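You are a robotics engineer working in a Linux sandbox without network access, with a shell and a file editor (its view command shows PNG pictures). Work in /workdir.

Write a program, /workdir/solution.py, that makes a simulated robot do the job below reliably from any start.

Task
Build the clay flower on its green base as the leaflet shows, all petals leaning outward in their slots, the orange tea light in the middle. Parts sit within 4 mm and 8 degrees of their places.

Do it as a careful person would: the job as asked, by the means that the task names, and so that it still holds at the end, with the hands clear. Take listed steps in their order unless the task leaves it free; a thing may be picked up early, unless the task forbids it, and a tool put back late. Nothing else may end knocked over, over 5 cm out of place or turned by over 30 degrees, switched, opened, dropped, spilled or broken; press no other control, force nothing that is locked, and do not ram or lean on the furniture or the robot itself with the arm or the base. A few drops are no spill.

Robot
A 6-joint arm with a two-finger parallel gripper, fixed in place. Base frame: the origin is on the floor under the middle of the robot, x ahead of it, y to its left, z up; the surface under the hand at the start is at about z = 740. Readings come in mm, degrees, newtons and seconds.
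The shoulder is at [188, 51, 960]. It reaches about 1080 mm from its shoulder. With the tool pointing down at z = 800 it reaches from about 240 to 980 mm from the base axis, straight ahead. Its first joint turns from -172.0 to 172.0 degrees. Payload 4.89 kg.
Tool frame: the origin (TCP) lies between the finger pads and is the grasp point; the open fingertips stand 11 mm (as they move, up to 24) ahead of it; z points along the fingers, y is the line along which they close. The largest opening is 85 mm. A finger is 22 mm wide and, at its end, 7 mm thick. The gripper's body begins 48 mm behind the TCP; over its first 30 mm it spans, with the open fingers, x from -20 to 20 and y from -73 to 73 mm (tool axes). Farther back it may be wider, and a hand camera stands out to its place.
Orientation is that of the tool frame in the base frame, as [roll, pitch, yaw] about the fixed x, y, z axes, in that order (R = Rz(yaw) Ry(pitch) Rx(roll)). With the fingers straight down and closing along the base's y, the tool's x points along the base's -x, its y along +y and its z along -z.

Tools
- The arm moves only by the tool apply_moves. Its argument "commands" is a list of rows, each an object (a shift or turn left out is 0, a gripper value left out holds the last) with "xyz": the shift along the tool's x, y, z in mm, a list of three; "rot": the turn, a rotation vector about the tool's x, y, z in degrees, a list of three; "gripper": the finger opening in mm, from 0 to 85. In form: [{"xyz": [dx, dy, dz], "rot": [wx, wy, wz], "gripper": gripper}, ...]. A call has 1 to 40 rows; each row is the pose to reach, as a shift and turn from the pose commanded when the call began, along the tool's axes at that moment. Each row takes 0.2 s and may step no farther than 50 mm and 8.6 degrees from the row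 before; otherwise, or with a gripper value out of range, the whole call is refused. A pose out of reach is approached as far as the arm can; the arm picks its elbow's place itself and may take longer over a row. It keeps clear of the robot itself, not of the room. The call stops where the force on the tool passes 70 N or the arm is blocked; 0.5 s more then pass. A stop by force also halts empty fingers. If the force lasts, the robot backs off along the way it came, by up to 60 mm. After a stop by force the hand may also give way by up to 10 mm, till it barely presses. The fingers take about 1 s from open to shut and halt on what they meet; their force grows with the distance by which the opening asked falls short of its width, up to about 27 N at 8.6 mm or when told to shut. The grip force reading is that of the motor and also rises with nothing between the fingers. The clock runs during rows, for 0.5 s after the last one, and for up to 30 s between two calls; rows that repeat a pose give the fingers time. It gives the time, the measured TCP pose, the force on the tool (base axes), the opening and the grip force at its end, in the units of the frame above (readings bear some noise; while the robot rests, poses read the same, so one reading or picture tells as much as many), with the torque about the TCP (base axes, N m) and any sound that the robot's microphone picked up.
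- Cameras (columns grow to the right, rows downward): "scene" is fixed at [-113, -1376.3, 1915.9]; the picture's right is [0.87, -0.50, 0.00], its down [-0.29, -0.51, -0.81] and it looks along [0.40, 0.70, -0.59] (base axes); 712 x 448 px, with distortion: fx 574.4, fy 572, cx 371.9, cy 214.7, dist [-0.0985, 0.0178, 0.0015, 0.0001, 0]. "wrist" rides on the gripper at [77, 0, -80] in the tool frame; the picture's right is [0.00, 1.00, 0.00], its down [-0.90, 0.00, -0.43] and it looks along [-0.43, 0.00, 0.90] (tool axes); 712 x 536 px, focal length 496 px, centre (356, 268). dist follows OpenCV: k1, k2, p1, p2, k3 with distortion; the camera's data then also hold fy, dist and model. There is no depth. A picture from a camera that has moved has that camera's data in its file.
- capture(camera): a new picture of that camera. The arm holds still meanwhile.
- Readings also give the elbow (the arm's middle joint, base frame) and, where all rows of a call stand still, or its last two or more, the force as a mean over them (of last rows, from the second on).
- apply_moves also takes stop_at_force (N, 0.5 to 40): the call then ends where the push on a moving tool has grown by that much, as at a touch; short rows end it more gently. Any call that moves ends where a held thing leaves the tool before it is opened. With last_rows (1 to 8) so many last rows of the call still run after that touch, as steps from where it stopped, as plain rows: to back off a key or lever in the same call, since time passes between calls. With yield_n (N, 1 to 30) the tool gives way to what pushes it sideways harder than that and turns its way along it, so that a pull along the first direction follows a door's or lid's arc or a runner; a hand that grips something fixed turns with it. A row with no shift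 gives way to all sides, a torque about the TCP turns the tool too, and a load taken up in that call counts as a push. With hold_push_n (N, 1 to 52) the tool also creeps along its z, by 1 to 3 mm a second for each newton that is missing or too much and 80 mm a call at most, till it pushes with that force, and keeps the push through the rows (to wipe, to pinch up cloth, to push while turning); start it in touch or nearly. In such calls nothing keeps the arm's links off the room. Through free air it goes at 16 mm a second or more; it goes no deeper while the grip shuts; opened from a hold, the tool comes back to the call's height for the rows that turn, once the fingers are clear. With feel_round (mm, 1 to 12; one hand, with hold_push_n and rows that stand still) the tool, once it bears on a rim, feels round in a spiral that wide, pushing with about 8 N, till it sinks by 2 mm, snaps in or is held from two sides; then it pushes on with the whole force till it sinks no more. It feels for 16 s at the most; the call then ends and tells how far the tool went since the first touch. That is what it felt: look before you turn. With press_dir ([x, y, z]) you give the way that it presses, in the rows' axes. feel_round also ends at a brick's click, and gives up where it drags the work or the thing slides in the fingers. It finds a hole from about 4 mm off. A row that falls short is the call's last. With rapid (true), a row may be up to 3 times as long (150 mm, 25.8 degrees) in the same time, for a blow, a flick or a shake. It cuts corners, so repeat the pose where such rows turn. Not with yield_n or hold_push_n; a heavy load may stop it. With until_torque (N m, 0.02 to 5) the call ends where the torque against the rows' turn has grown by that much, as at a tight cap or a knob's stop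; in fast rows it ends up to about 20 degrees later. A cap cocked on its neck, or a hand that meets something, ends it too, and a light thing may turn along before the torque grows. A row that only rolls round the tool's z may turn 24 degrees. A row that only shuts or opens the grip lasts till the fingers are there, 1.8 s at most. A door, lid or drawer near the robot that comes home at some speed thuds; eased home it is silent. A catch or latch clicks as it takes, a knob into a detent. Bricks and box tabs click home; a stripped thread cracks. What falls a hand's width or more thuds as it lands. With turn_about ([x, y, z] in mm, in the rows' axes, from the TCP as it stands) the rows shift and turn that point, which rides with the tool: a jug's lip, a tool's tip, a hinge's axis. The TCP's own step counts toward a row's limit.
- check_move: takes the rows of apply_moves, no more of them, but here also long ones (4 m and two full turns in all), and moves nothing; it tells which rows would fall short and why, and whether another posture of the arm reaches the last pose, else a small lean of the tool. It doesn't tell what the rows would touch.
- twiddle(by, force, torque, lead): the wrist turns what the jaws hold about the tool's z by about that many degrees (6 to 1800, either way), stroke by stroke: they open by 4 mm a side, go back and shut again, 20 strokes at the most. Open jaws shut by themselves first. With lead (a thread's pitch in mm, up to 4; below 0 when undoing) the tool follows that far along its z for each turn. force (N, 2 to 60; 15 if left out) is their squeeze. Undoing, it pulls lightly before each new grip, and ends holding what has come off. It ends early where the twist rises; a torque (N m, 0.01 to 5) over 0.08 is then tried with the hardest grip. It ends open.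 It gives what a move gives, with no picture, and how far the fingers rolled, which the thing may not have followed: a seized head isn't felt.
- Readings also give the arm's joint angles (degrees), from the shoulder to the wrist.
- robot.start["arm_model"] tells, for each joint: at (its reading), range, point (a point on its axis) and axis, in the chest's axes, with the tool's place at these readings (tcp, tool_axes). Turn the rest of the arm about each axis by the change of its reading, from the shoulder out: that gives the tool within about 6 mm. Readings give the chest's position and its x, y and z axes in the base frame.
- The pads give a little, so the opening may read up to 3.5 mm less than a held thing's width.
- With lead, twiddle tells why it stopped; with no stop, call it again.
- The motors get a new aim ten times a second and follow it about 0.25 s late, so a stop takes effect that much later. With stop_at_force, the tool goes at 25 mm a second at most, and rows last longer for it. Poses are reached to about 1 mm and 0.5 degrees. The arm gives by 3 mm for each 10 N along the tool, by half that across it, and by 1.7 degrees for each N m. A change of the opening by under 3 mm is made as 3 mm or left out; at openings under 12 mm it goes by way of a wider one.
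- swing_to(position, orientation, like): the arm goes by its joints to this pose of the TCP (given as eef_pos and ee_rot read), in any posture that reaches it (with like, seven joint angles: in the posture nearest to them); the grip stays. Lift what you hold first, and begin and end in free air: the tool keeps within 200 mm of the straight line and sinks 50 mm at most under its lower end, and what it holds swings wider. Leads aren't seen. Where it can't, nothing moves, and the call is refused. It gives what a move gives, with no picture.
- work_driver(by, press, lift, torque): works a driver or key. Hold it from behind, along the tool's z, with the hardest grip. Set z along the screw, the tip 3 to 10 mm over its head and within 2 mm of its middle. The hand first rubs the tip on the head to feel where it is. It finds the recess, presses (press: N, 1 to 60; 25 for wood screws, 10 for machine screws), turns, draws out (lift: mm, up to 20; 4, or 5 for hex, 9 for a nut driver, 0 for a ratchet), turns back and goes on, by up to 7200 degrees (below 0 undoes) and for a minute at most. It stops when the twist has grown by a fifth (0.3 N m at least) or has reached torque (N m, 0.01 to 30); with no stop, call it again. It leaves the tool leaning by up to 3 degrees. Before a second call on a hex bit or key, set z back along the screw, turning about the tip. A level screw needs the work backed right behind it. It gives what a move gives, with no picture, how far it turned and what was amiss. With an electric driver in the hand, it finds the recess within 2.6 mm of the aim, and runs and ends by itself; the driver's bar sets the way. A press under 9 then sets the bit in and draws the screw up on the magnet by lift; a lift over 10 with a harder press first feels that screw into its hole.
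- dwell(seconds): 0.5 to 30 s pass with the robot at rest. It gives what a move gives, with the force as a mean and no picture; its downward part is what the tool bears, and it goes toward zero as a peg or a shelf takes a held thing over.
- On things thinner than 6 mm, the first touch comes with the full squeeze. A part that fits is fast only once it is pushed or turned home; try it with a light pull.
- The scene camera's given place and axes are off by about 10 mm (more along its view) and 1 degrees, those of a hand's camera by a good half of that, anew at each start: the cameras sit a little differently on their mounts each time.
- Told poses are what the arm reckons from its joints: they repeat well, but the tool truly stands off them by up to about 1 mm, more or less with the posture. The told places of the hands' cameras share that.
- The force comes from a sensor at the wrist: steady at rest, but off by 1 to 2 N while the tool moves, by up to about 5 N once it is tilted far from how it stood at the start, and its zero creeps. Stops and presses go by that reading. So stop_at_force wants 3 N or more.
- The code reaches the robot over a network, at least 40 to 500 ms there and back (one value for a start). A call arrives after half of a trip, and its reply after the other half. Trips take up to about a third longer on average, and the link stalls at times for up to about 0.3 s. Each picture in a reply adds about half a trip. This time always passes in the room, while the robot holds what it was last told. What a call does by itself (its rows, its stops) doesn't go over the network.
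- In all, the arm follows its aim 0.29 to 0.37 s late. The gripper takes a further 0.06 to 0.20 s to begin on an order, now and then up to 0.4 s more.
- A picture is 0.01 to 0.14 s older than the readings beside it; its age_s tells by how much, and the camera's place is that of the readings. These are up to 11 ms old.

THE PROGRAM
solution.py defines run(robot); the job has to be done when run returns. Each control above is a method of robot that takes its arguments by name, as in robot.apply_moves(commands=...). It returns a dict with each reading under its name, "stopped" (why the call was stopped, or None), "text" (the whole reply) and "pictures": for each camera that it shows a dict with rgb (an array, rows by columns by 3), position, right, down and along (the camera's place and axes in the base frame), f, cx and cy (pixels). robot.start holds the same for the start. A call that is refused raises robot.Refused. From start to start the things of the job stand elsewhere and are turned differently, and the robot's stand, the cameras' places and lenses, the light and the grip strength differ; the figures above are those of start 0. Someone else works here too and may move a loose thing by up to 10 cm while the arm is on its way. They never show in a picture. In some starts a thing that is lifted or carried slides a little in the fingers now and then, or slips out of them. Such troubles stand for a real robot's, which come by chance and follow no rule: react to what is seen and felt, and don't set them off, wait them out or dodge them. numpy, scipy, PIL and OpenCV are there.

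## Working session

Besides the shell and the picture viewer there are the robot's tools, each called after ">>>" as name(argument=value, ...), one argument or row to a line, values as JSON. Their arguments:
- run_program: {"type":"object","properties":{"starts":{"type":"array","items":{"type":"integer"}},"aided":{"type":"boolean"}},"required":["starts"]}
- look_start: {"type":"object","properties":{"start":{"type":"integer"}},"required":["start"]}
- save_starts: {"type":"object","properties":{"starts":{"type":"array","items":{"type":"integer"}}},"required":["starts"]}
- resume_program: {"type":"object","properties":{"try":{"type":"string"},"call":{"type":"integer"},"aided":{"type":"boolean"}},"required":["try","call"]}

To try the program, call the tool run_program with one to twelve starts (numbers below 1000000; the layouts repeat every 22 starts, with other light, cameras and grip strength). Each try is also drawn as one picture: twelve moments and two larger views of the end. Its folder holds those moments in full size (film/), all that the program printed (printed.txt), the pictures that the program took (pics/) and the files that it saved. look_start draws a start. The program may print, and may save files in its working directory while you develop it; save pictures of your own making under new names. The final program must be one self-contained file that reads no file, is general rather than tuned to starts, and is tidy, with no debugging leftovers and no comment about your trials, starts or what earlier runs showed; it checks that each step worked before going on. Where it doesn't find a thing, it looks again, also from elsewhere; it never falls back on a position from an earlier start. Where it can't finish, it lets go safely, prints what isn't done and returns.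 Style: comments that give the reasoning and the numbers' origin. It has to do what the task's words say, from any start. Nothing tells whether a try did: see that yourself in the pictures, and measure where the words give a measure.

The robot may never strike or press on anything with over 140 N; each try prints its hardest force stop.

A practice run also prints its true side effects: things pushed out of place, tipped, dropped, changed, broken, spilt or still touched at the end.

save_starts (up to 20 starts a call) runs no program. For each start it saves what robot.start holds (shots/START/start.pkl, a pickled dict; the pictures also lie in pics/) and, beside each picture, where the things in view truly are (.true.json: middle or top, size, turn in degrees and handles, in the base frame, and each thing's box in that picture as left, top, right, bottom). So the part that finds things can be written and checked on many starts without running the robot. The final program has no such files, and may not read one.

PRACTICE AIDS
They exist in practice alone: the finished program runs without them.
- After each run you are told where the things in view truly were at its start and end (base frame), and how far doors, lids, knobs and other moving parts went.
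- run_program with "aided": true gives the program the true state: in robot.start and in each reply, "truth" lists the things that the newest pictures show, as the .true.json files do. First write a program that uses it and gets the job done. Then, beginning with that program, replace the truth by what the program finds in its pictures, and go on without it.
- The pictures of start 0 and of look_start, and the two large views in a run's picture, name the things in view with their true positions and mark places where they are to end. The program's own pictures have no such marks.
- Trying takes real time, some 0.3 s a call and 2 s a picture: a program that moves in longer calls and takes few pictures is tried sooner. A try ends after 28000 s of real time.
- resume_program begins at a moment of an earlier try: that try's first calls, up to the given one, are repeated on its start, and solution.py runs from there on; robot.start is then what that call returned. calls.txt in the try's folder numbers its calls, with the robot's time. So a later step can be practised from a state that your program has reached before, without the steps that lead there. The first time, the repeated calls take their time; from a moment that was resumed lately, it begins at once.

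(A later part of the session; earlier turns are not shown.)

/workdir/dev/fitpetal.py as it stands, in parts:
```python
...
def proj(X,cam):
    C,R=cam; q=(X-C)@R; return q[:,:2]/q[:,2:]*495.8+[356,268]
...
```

View /workdir/tmp/a.png

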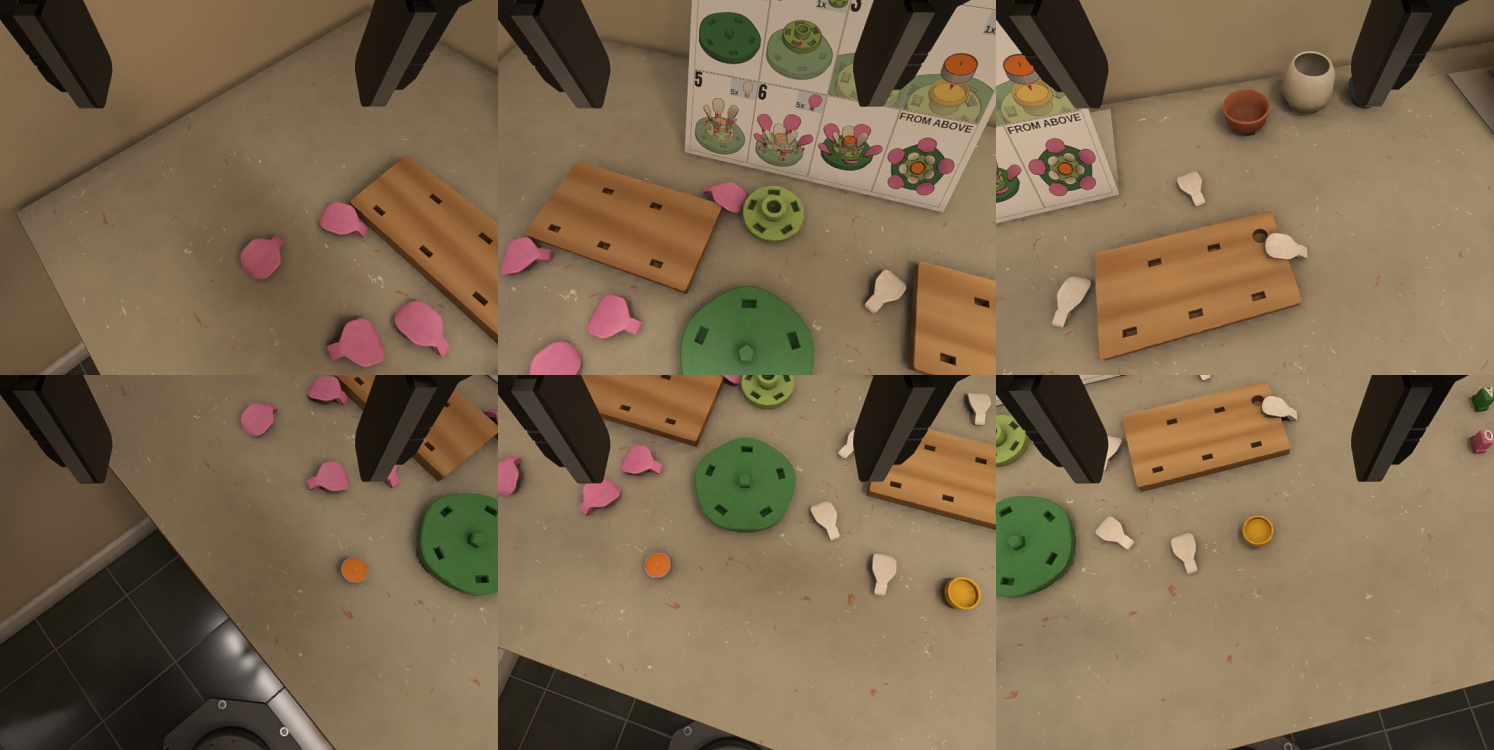

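View /workdir/tmp/b.png

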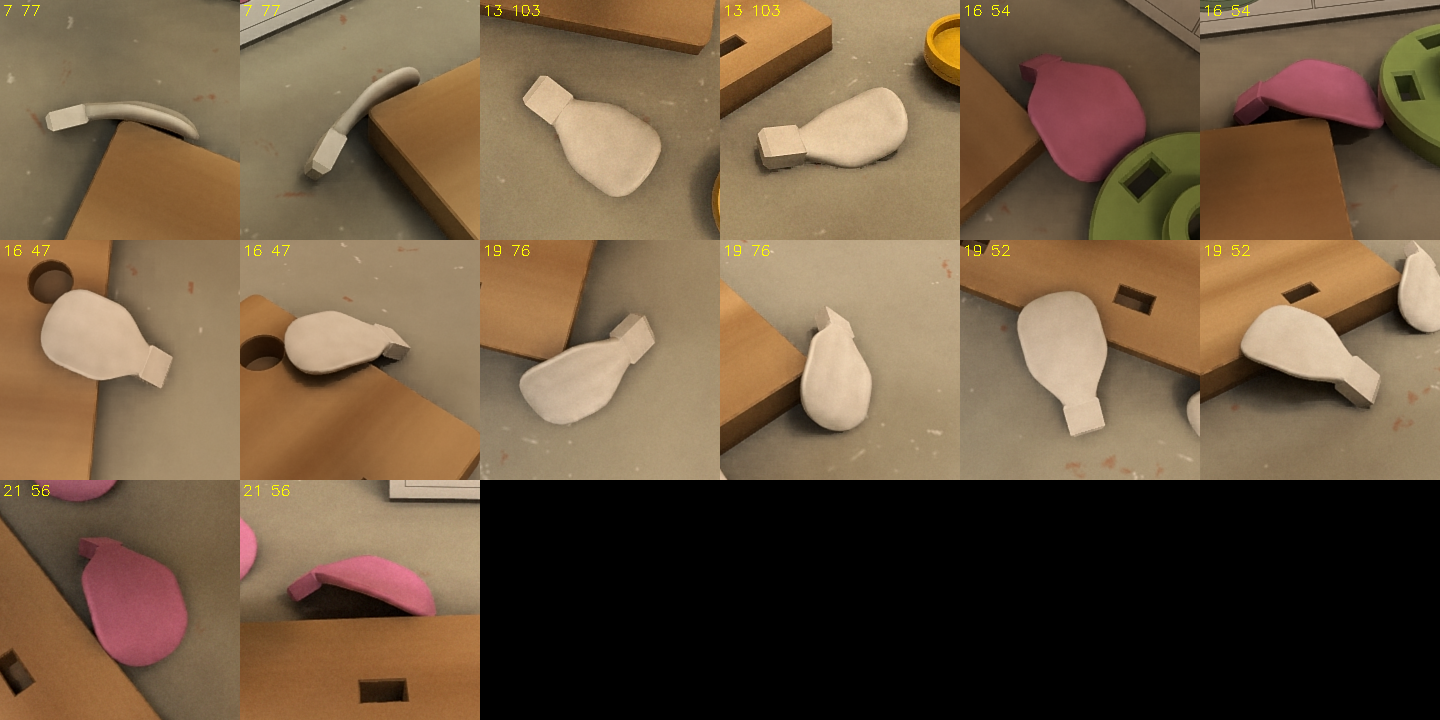

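```bash
cd /workdir; cat > dev/rounds.py <<'E'
import pickle,cv2,numpy as np,sys
sys.path.insert(0,'dev')
from fitpetal import proj
from scipy.ndimage import map_coordinates, maximum_filter
L=pickle.load(open('tmp/s4.pkl','rb'))
# vote for circles (r,z) about the axis, using the near half and far half separately
def grad(l):
    g=cv2.GaussianBlur(np.sqrt(l['pic']['rgb'].astype(np.float32)),(0,0),.6)
    return np.sqrt((cv2.Sobel(g,-1,1,0)**2+cv2.Sobel(g,-1,0,1)**2).sum(2))
out=[]
for name,c,rmax,zmax in [('ring',(156,538),48,34),('seat',(450,261),26,25),('light',(324,477),22,22)]:
    V=[l for l in L if l['tag'][0]==name]; G=[grad(l) for l in V]
    def score(c,r,z,half=0):
        s=0
        for l,g in zip(V,G):
            a0=np.arctan2(*(l['cam'][0][:2]-c)[::-1]); a=a0+np.radians(np.arange(-80,81,8) if half==1 else np.arange(100,261,8) if half==2 else np.arange(0,360,6))
            X=np.stack(np.broadcast_arrays(c[0]+r[...,None]*np.cos(a),c[1]+r[...,None]*np.sin(a),740+z[...,None]+0*a),-1)
            uv=proj(X.reshape(-1,3),l['cam']); s=s+np.sqrt(map_coordinates(g,uv.T[::-1],order=1)).reshape(X.shape[:-1]).mean(-1)
        return s/len(V)
    r,z=np.meshgrid(np.arange(5,rmax,.5),np.arange(0,zmax,.5))
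    c=max([(score(np.add(c,(dx,dy)),r[::1,-14:],z[::1,-14:]).max(),tuple(np.add(c,(dx,dy)))) for dx in np.arange(-1,1.1,.33) for dy in np.arange(-1,1.1,.33)])[1]
    r,z=np.meshgrid(np.arange(5,rmax,.15),np.arange(-1,zmax,.15)); print(name,np.round(c,2))
    for half in (1,2):
        S=score(np.array(c),r,z,half); pk=(S==maximum_filter(S,7)); o=np.argsort(-S[pk])[:8]
        print(half,[(float(round(a,1)),float(round(b,1)),float(round(s,2))) for a,b,s in zip(r[pk][o],z[pk][o],S[pk][o])])
V=[l for l in L if l['tag'][0]=='base']; G=[grad(l) for l in V]
from scipy.optimize import minimize
def curve_score(X,V,G):
    return np.mean([np.sqrt(map_coordinates(g,proj(X,l['cam']).T[::-1],order=1)).mean() for l,g in zip(V,G)])
def rot(P,a): a=np.radians(a); return P@np.array([[np.cos(a),np.sin(a),0],[-np.sin(a),np.cos(a),0],[0,0,1]])
def slots(x,y,yaw,r,a,b,z):
    t=np.linspace(-.85,.85,9); P=np.r_[np.c_[t*a,r+b+0*t],np.c_[t*a,r-b+0*t],np.c_[a+0*t,r+t*b],np.c_[-a+0*t,r+t*b]]; P=np.c_[P,np.full(len(P),740+z)]
    return np.vstack([rot(P,yaw+72*k) for k in range(5)])+[x,y,0]
def best(f,x0,st):
    return minimize(f,x0,method='Nelder-Mead',options=dict(initial_simplex=np.vstack([x0,x0+np.diag(st)]),maxfev=3000,xatol=.01,fatol=1e-5))
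r=best(lambda p:-curve_score(slots(*p),V,G),np.array([356.1,610.8,-45,60,9.9,5.9,21]),[.3]*7); pb=r.x; print('base slots',r.x.round(2),r.fun)
r=best(lambda p:-curve_score(slots(*pb[:4],*p),V,G),np.array([8.4,4.4,19.5]),[.2]*3); print('base inner',r.x.round(2),r.fun)
a=np.radians(np.arange(0,360,2))
def outl(p):
    rr=p[0]+p[1]*np.cos(5*a)+p[2]*np.cos(10*a); return rot(np.c_[-rr*np.sin(a),rr*np.cos(a),740+p[3]+0*a],pb[2])+[pb[0],pb[1],0]
for x0 in [(78.7,2.5,0,20),(77.8,2.5,0,21)]:
    r=best(lambda p:-curve_score(outl(p),V,G),np.array(x0),[.3]*4); print('outline',r.x.round(2),r.fun)
def peg(p):
    c=np.array([rot(np.array([0,p[0],740+p[1]]),pb[2]+72*k) for k in range(6)]); return np.vstack([np.linspace(c[k],c[k+1],9)[1:-1] for k in range(5)])+[pb[0],pb[1],0]
for x0 in [(11.5,31.5),(10,33)]:
    r=best(lambda p:-curve_score(peg(p),V,G),np.array(x0),[.3]*2); print('peg',r.x.round(2),r.fun)
V=[l for l in L if l['tag'][0]=='ring']; G=[grad(l) for l in V]
r=best(lambda p:-curve_score(slots(*p),V,G),np.array([155.4,537.5,154+36,35,9.9,5.9,15]),[.3]*7); pb=r.x; print('ring slots',r.x.round(2),r.fun)
r=best(lambda p:-curve_score(slots(*pb[:4],*p),V,G),np.array([8.4,4.4,13.5]),[.2]*3); print('ring inner',r.x.round(2),r.fun)
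E
python3 dev/rounds.py
```

```text
ring [155.   537.66]
1 [(11.0, 30.4, 3.380000114440918), (9.8, 29.8, 2.8399999141693115), (9.7, 27.4, 2.7899999618530273), (11.5, 11.3, 2.130000114440918), (18.2, 30.8, 2.0999999046325684), (11.5, 2.8, 2.059999942779541), (11.6, -1.0, 2.0399999618530273), (9.7, 34.0, 2.0399999618530273)]
2 [(9.8, 29.8, 3.009999990463257), (11.3, 28.9, 2.890000104904175), (11.2, 30.7, 2.5199999809265137), (7.7, 33.5, 2.509999990463257), (8.2, 30.5, 2.4800000190734863), (8.9, 23.2, 2.2799999713897705), (12.4, 22.6, 2.240000009536743), (12.1, 24.7, 2.200000047683716)]
seat [449.66 261.32]
1 [(23.2, 22.6, 3.640000104904175), (23.5, 12.8, 3.140000104904175), (19.9, 21.1, 3.119999885559082), (20.9, 22.4, 2.890000104904175), (20.3, 10.6, 2.8499999046325684), (20.9, 21.5, 2.799999952316284), (21.7, 11.2, 2.759999990463257), (23.6, 15.8, 2.640000104904175)]
2 [(20.0, 21.4, 4.380000114440918), (20.0, 16.1, 4.190000057220459), (21.4, 20.6, 3.619999885559082), (20.9, 22.7, 3.509999990463257), (23.3, 22.0, 3.3299999237060547), (18.4, 23.6, 3.240000009536743), (23.9, 19.8, 3.2100000381469727), (22.9, 14.8, 3.069999933242798)]
light [323.33 476.99]
1 [(18.5, 14.9, 4.139999866485596), (19.3, 16.0, 3.75), (19.4, 1.4, 2.9600000381469727), (18.5, 21.1, 2.4200000762939453), (19.4, 4.4, 2.299999952316284), (5.0, 22.0, 1.5299999713897705), (14.6, 7.4, 1.5299999713897705), (9.4, -1.0, 1.5099999904632568)]
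2 [(18.5, 15.0, 4.949999809265137), (19.6, 13.7, 4.190000057220459), (21.1, 4.7, 2.3299999237060547), (7.9, 19.6, 1.8200000524520874), (6.8, 20.0, 1.809999942779541), (5.0, 20.6, 1.809999942779541), (5.9, 20.3, 1.809999942779541), (11.0, 18.4, 1.7599999904632568)]
base slots [356.68 611.64 -45.01  58.94   9.85   5.86  21.06] -3.9601457118988037
base inner [ 8.26  4.3  19.18] -3.5224709510803223
outline [7.986e+01 1.960e+00 1.000e-02 1.906e+01] -2.83312726020813
outline [ 7.794e+01  1.910e+00 -1.000e-02  2.097e+01] -2.5289883613586426
peg [12.38 29.85] -2.5381457805633545
peg [ 9.34 33.01] -2.758110761642456
ring slots [154.06 537.38 190.19  34.61   9.88   5.26  15.08] -3.1346871852874756
ring inner [ 8.32  5.08 13.67] -3.2337920665740967
```

```bash
cd /workdir; python3 - <<'E'
s=open('dev/rounds.py').read()
a=s.index("for name,c,rmax"); b=s.index("V=[l for l in L if l['tag'][0]=='base']")
s=s[:a]+s[b:s.index("r=best(lambda p:-curve_score(slots(*p),V,G),np.array([356.1")]
s+='''
V=[l for l in L if l['tag'][0]=='ring'][:6]; G=[grad(l) for l in V]
for r0 in (34,34.5,35):
    r=best(lambda p:-curve_score(slots(*p),V,G),np.array([155.0,537.7,190,r0,9.85,5.85,15]),[.1]*7); pb=r.x; print('ring slots',r.x.round(2),r.fun)
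    r=best(lambda p:-curve_score(slots(*p),V,G),np.array([155.0,537.7,190,r0,8.35,4.35,13.5]),[.1]*7); print('ring inner',r.x.round(2),r.fun)
a=np.radians(np.arange(0,360,3))
for x0 in [(45.5,14),(44.5,15),(17.5,30),(16.5,31),(18.3,30.8),(11.2,31)]:
    r=best(lambda p:-curve_score(np.c_[p[2]+p[0]*np.cos(a),p[3]+p[0]*np.sin(a),740+p[1]+0*a],V,G),np.array([*x0,155,537.7]),[.2]*4); print(r.x.round(2),r.fun)
'''
exec(s)
E
```

```text
ring slots [154.06 537.38 190.21  34.6    9.88   5.27  15.06] -3.156953811645508
ring inner [154.06 537.37 190.2   33.97   8.36   4.37  13.54] -3.920671224594116
ring slots [154.05 537.37 190.19  33.97   9.88   5.9   15.16] -3.0815181732177734
ring inner [154.06 537.37 190.2   33.97   8.36   4.37  13.54] -3.9206812381744385
ring slots [154.94 537.21 190.15  33.96   9.08   5.18  15.41] -2.669670343399048
ring inner [154.88 537.32 189.24  34.65   8.48   4.44  13.31] -2.6826560497283936
[ 45.32  13.97 154.64 536.97] -2.0293500423431396
[ 45.32  13.97 154.64 536.97] -2.0293455123901367
[ 17.47  31.03 154.06 537.43] -2.8942906856536865
[ 17.47  31.03 154.06 537.43] -2.894287347793579
[ 17.47  31.03 154.06 537.43] -2.894282102584839
[ 11.08  30.88 154.87 537.42] -2.862088441848755
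```

```bash
cd /workdir && ls -la . src dev tmp runs | head -120 && cat src/a_head.py src/b_arm.py
```

```text
.:
total 48
drwxr-xr-x  9 agent agent 4096 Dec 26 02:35 .
drwxr-xr-x 22 root  root  4096 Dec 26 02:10 ..
drwxr-xr-x  2 agent agent 4096 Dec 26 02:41 dev
drwxr-xr-x  2 agent agent 4096 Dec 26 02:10 pics
drwxr-xr-x 15 agent agent 4096 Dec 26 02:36 runs
drwxr-xr-x 26 agent agent 4096 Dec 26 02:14 shots
-rw-r--r--  1 agent agent 8281 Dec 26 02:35 solution.py
drwxr-xr-x  2 agent agent 4096 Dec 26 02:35 src
drwxr-xr-x  3 agent agent 4096 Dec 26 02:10 start0
drwxr-xr-x  2 agent agent 4096 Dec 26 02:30 tmp

dev:
total 60
drwxr-xr-x 2 agent agent 4096 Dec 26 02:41 .
drwxr-xr-x 9 agent agent 4096 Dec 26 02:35 ..
-rw-r--r-- 1 agent agent 4592 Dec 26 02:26 calib_tex.py
-rw-r--r-- 1 agent agent 1567 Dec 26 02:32 col.py
-rw-r--r-- 1 agent agent  807 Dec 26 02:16 e1.py
-rw-r--r-- 1 agent agent  988 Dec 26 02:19 e2.py
-rw-r--r-- 1 agent agent 1763 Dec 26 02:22 e3.py
-rw-r--r-- 1 agent agent 2998 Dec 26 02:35 e4.py
-rw-r--r-- 1 agent agent 7066 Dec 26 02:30 fitpetal.py
-rw-r--r-- 1 agent agent 1362 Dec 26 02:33 geo.py
-rw-r--r-- 1 agent agent 3992 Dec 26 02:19 lib0.py
-rw-r--r-- 1 agent agent 1378 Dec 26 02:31 orth.py
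-rw-r--r-- 1 agent agent 3659 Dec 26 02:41 rounds.py

runs:
total 60
drwxr-xr-x 15 agent agent 4096 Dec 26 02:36 .
drwxr-xr-x  9 agent agent 4096 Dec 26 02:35 ..
drwxr-xr-x  3 agent agent 4096 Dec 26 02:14 002_start1
drwxr-xr-x  4 agent agent 4096 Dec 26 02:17 004_start0
drwxr-xr-x  4 agent agent 4096 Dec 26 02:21 005_start0
drwxr-xr-x  4 agent agent 4096 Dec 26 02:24 006_start4
drwxr-xr-x  4 agent agent 4096 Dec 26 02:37 007_start0
drwxr-xr-x  4 agent agent 4096 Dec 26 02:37 007_start10
drwxr-xr-x  4 agent agent 4096 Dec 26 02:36 007_start12
drwxr-xr-x  4 agent agent 4096 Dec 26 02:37 007_start13
drwxr-xr-x  4 agent agent 4096 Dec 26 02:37 007_start16
drwxr-xr-x  4 agent agent 4096 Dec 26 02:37 007_start19
drwxr-xr-x  4 agent agent 4096 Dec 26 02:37 007_start21
drwxr-xr-x  4 agent agent 4096 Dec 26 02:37 007_start3
drwxr-xr-x  4 agent agent 4096 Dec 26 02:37 007_start7

src:
total 16
drwxr-xr-x 2 agent agent 4096 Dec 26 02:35 .
drwxr-xr-x 9 agent agent 4096 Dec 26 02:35 ..
-rw-r--r-- 1 agent agent 2289 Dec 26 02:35 a_head.py
-rw-r--r-- 1 agent agent 2994 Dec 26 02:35 b_arm.py

tmp:
total 88316
drwxr-xr-x 2 agent agent     4096 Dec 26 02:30 .
drwxr-xr-x 9 agent agent     4096 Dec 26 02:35 ..
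-rw-r--r-- 1 agent agent  1236900 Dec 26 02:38 a.png
-rw-r--r-- 1 agent agent  1052672 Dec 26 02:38 b.png
-rw-r--r-- 1 agent agent   567653 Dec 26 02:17 c.png
-rw-r--r-- 1 agent agent      471 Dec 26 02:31 fit_large.pkl
-rw-r--r-- 1 agent agent      471 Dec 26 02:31 fit_small.pkl
-rw-r--r-- 1 agent agent     1070 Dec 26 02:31 l.txt
-rw-r--r-- 1 agent agent  2029020 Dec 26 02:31 large.png
-rw-r--r-- 1 agent agent 34444418 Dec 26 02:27 s0.pkl
-rw-r--r-- 1 agent agent 26406464 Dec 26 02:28 s4.pkl
-rw-r--r-- 1 agent agent      984 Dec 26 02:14 sheet.py
-rw-r--r-- 1 agent agent  2674939 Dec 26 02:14 sheet_scene0.png
-rw-r--r-- 1 agent agent  2710863 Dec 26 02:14 sheet_scene1.png
-rw-r--r-- 1 agent agent  2611787 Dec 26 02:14 sheet_scene2.png
-rw-r--r-- 1 agent agent  2741138 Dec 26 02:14 sheet_scene3.png
-rw-r--r-- 1 agent agent  3031770 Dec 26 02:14 sheet_wrist0.png
-rw-r--r-- 1 agent agent  2713470 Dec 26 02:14 sheet_wrist1.png
-rw-r--r-- 1 agent agent  3182418 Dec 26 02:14 sheet_wrist2.png
-rw-r--r-- 1 agent agent  3098469 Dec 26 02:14 sheet_wrist3.png
-rw-r--r-- 1 agent agent  1881442 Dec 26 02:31 small.png
"""Builds the clay flower in the leaflet's order: ring, candle seat, tea light, small petals,
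large petals.

Things are found by fitting their outlines to the wrist camera's pictures. Lengths are in mm,
angles in degrees, and a pose is a 4 x 4 matrix in the robot's base frame.
"""
import itertools

import cv2
import numpy as np
from scipy.ndimage import map_coordinates
from scipy.spatial import cKDTree
from scipy.spatial.transform import Rotation

TABLE = 740.0  # height of the table top, from the robot's description
UP = np.array([0.0, 0.0, 1.0])


# ---------------------------------------------------------------- poses

def pose(rotation=None, position=(0, 0, 0)):
    result = np.eye(4)
    if rotation is not None:
        result[:3, :3] = rotation
    result[:3, 3] = position
    return result


def shift(x=0.0, y=0.0, z=0.0):
    return pose(None, (x, y, z))


def turn(axis, degrees):
    """A turn about "x", "y" or "z"."""
    c, s = np.cos(np.radians(degrees)), np.sin(np.radians(degrees))
    i, j = {"x": (1, 2), "y": (2, 0), "z": (0, 1)}[axis]
    result = np.eye(4)
    result[i, i], result[i, j], result[j, i], result[j, j] = c, -s, s, c
    return result


def invert(frame):
    return pose(frame[:3, :3].T, -frame[:3, :3].T @ frame[:3, 3])


def place(frame, points):
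    return np.asarray(points) @ frame[:3, :3].T + frame[:3, 3]


def to_step(frame):
    """A pose as six numbers: its shift and its rotation vector."""
    return np.r_[frame[:3, 3], np.degrees(cv2.Rodrigues(frame[:3, :3])[0].ravel())]


def from_step(step):
    return pose(cv2.Rodrigues(np.radians(step[3:]))[0], step[:3])


def apart(a, b):
    """The distance and the angle between two poses."""
    step = to_step(invert(a) @ b)
    return np.linalg.norm(step[:3]), np.linalg.norm(step[3:])


def between(a, b, share):
    return a @ from_step(to_step(invert(a) @ b) * share)


def unit(vector):
    return vector / np.linalg.norm(vector, axis=-1, keepdims=True)


def bearing(vector):
    return np.degrees(np.arctan2(vector[1], vector[0]))


def heading(degrees):
    return turn("z", degrees)[:3, 0]


def wrap(angle, period=360.0):
    return (angle + period / 2) % period - period / 2


def angle_between(a, b):
    return np.degrees(np.arccos(np.clip(unit(a) @ unit(b), -1, 1)))


# ---------------------------------------------------------------- the arm

# Link sizes and joint ranges as in robot.start["arm_model"]; its third joint is fixed, and is
# left out here.
SHOULDER = np.array([60.0, 0.0, 960.0])
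UPPER_ARM, FOREARM, WRIST_ASIDE, WRIST_AHEAD, HAND = 425.0, 392.2, 134.0, 100.0, 242.0
# The elbow keeps off both ends of its range, since stretched it is slow to follow and folded it
# brings the wrist against the robot's own body. The fifth joint keeps off its singular ends.
JOINT_LOW = np.array([-165.0, -60.0, 8.0, -60.0, 20.0, -174.3])
JOINT_HIGH = np.array([165.0, 105.0, 150.0, 265.0, 160.0, 174.3])
DOWN = turn("y", 180)  # fingers down, the camera on the side of -x


def arm_frames(q):
    """The frames of the elbow, the first wrist joint, the wrist's middle and the tool."""
    elbow = shift(*SHOULDER) @ turn("z", q[0]) @ turn("y", q[1]) @ shift(z=UPPER_ARM)
    first = elbow @ turn("y", q[2]) @ shift(z=FOREARM) @ turn("y", -q[3])
    middle = first @ shift(WRIST_AHEAD, WRIST_ASIDE) @ turn("x", 90 - q[4])
    return elbow, first, middle, middle @ shift(z=-HAND) @ turn("z", -q[5]) @ DOWN


def joints_for(tool, slack=0.0):
    """The joint angles for a tool pose in the posture that the arm starts in, or None."""
    wrist = tool[:3, 3] - HAND * tool[:3, 2] - SHOULDER
    radius = np.hypot(wrist[0], wrist[1])
    if radius < 2 * WRIST_ASIDE:
        return None
    swing = bearing(wrist) - np.degrees(np.arcsin(WRIST_ASIDE / radius))
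    rest = turn("z", -swing) @ tool @ DOWN
    pitch = np.arctan2(rest[0, 2], rest[2, 2])
    ahead = np.sqrt(radius ** 2 - WRIST_ASIDE ** 2) - WRIST_AHEAD * np.cos(pitch)
    above = wrist[2] + WRIST_AHEAD * np.sin(pitch)
    cosine = (ahead ** 2 + above ** 2 - UPPER_ARM ** 2 - FOREARM ** 2) / (2 * UPPER_ARM * FOREARM)
    if abs(cosine) > 1:
        return None
    bend = np.arccos(cosine)
    lean = np.arctan2(ahead, above) - np.arctan2(FOREARM * np.sin(bend),
                                                 UPPER_ARM + FOREARM * cosine)
    q = np.r_[swing, np.degrees([lean, bend, lean + bend - pitch,
                                 np.arccos(np.clip(-rest[1, 2], -1, 1)),
                                 -np.arctan2(rest[1, 0], rest[1, 1])])]
    return q if np.all(q >= JOINT_LOW - slack) and np.all(q <= JOINT_HIGH + slack) else None


def tool_pose(position, azimuth, tilt=0.0):
    """Fingers down, then swung by tilt toward the azimuth, with the camera behind them."""
    return shift(*position) @ turn("z", azimuth) @ turn("y", -tilt) @ DOWN


def outward(position):
    """The azimuth from the arm's first joint to a place."""
    return bearing(np.asarray(position)[:2] - SHOULDER[:2])


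def line(a, b, step=45.0, swivel=8.0):
    """Rows from pose a to pose b; a row may step 50 mm and 8.6 degrees at most."""
    distance, angle = apart(a, b)
    count = max(1, int(np.ceil(max(distance / step, angle / swivel))))
    return [between(a, b, k / count) for k in range(1, count + 1)]
```

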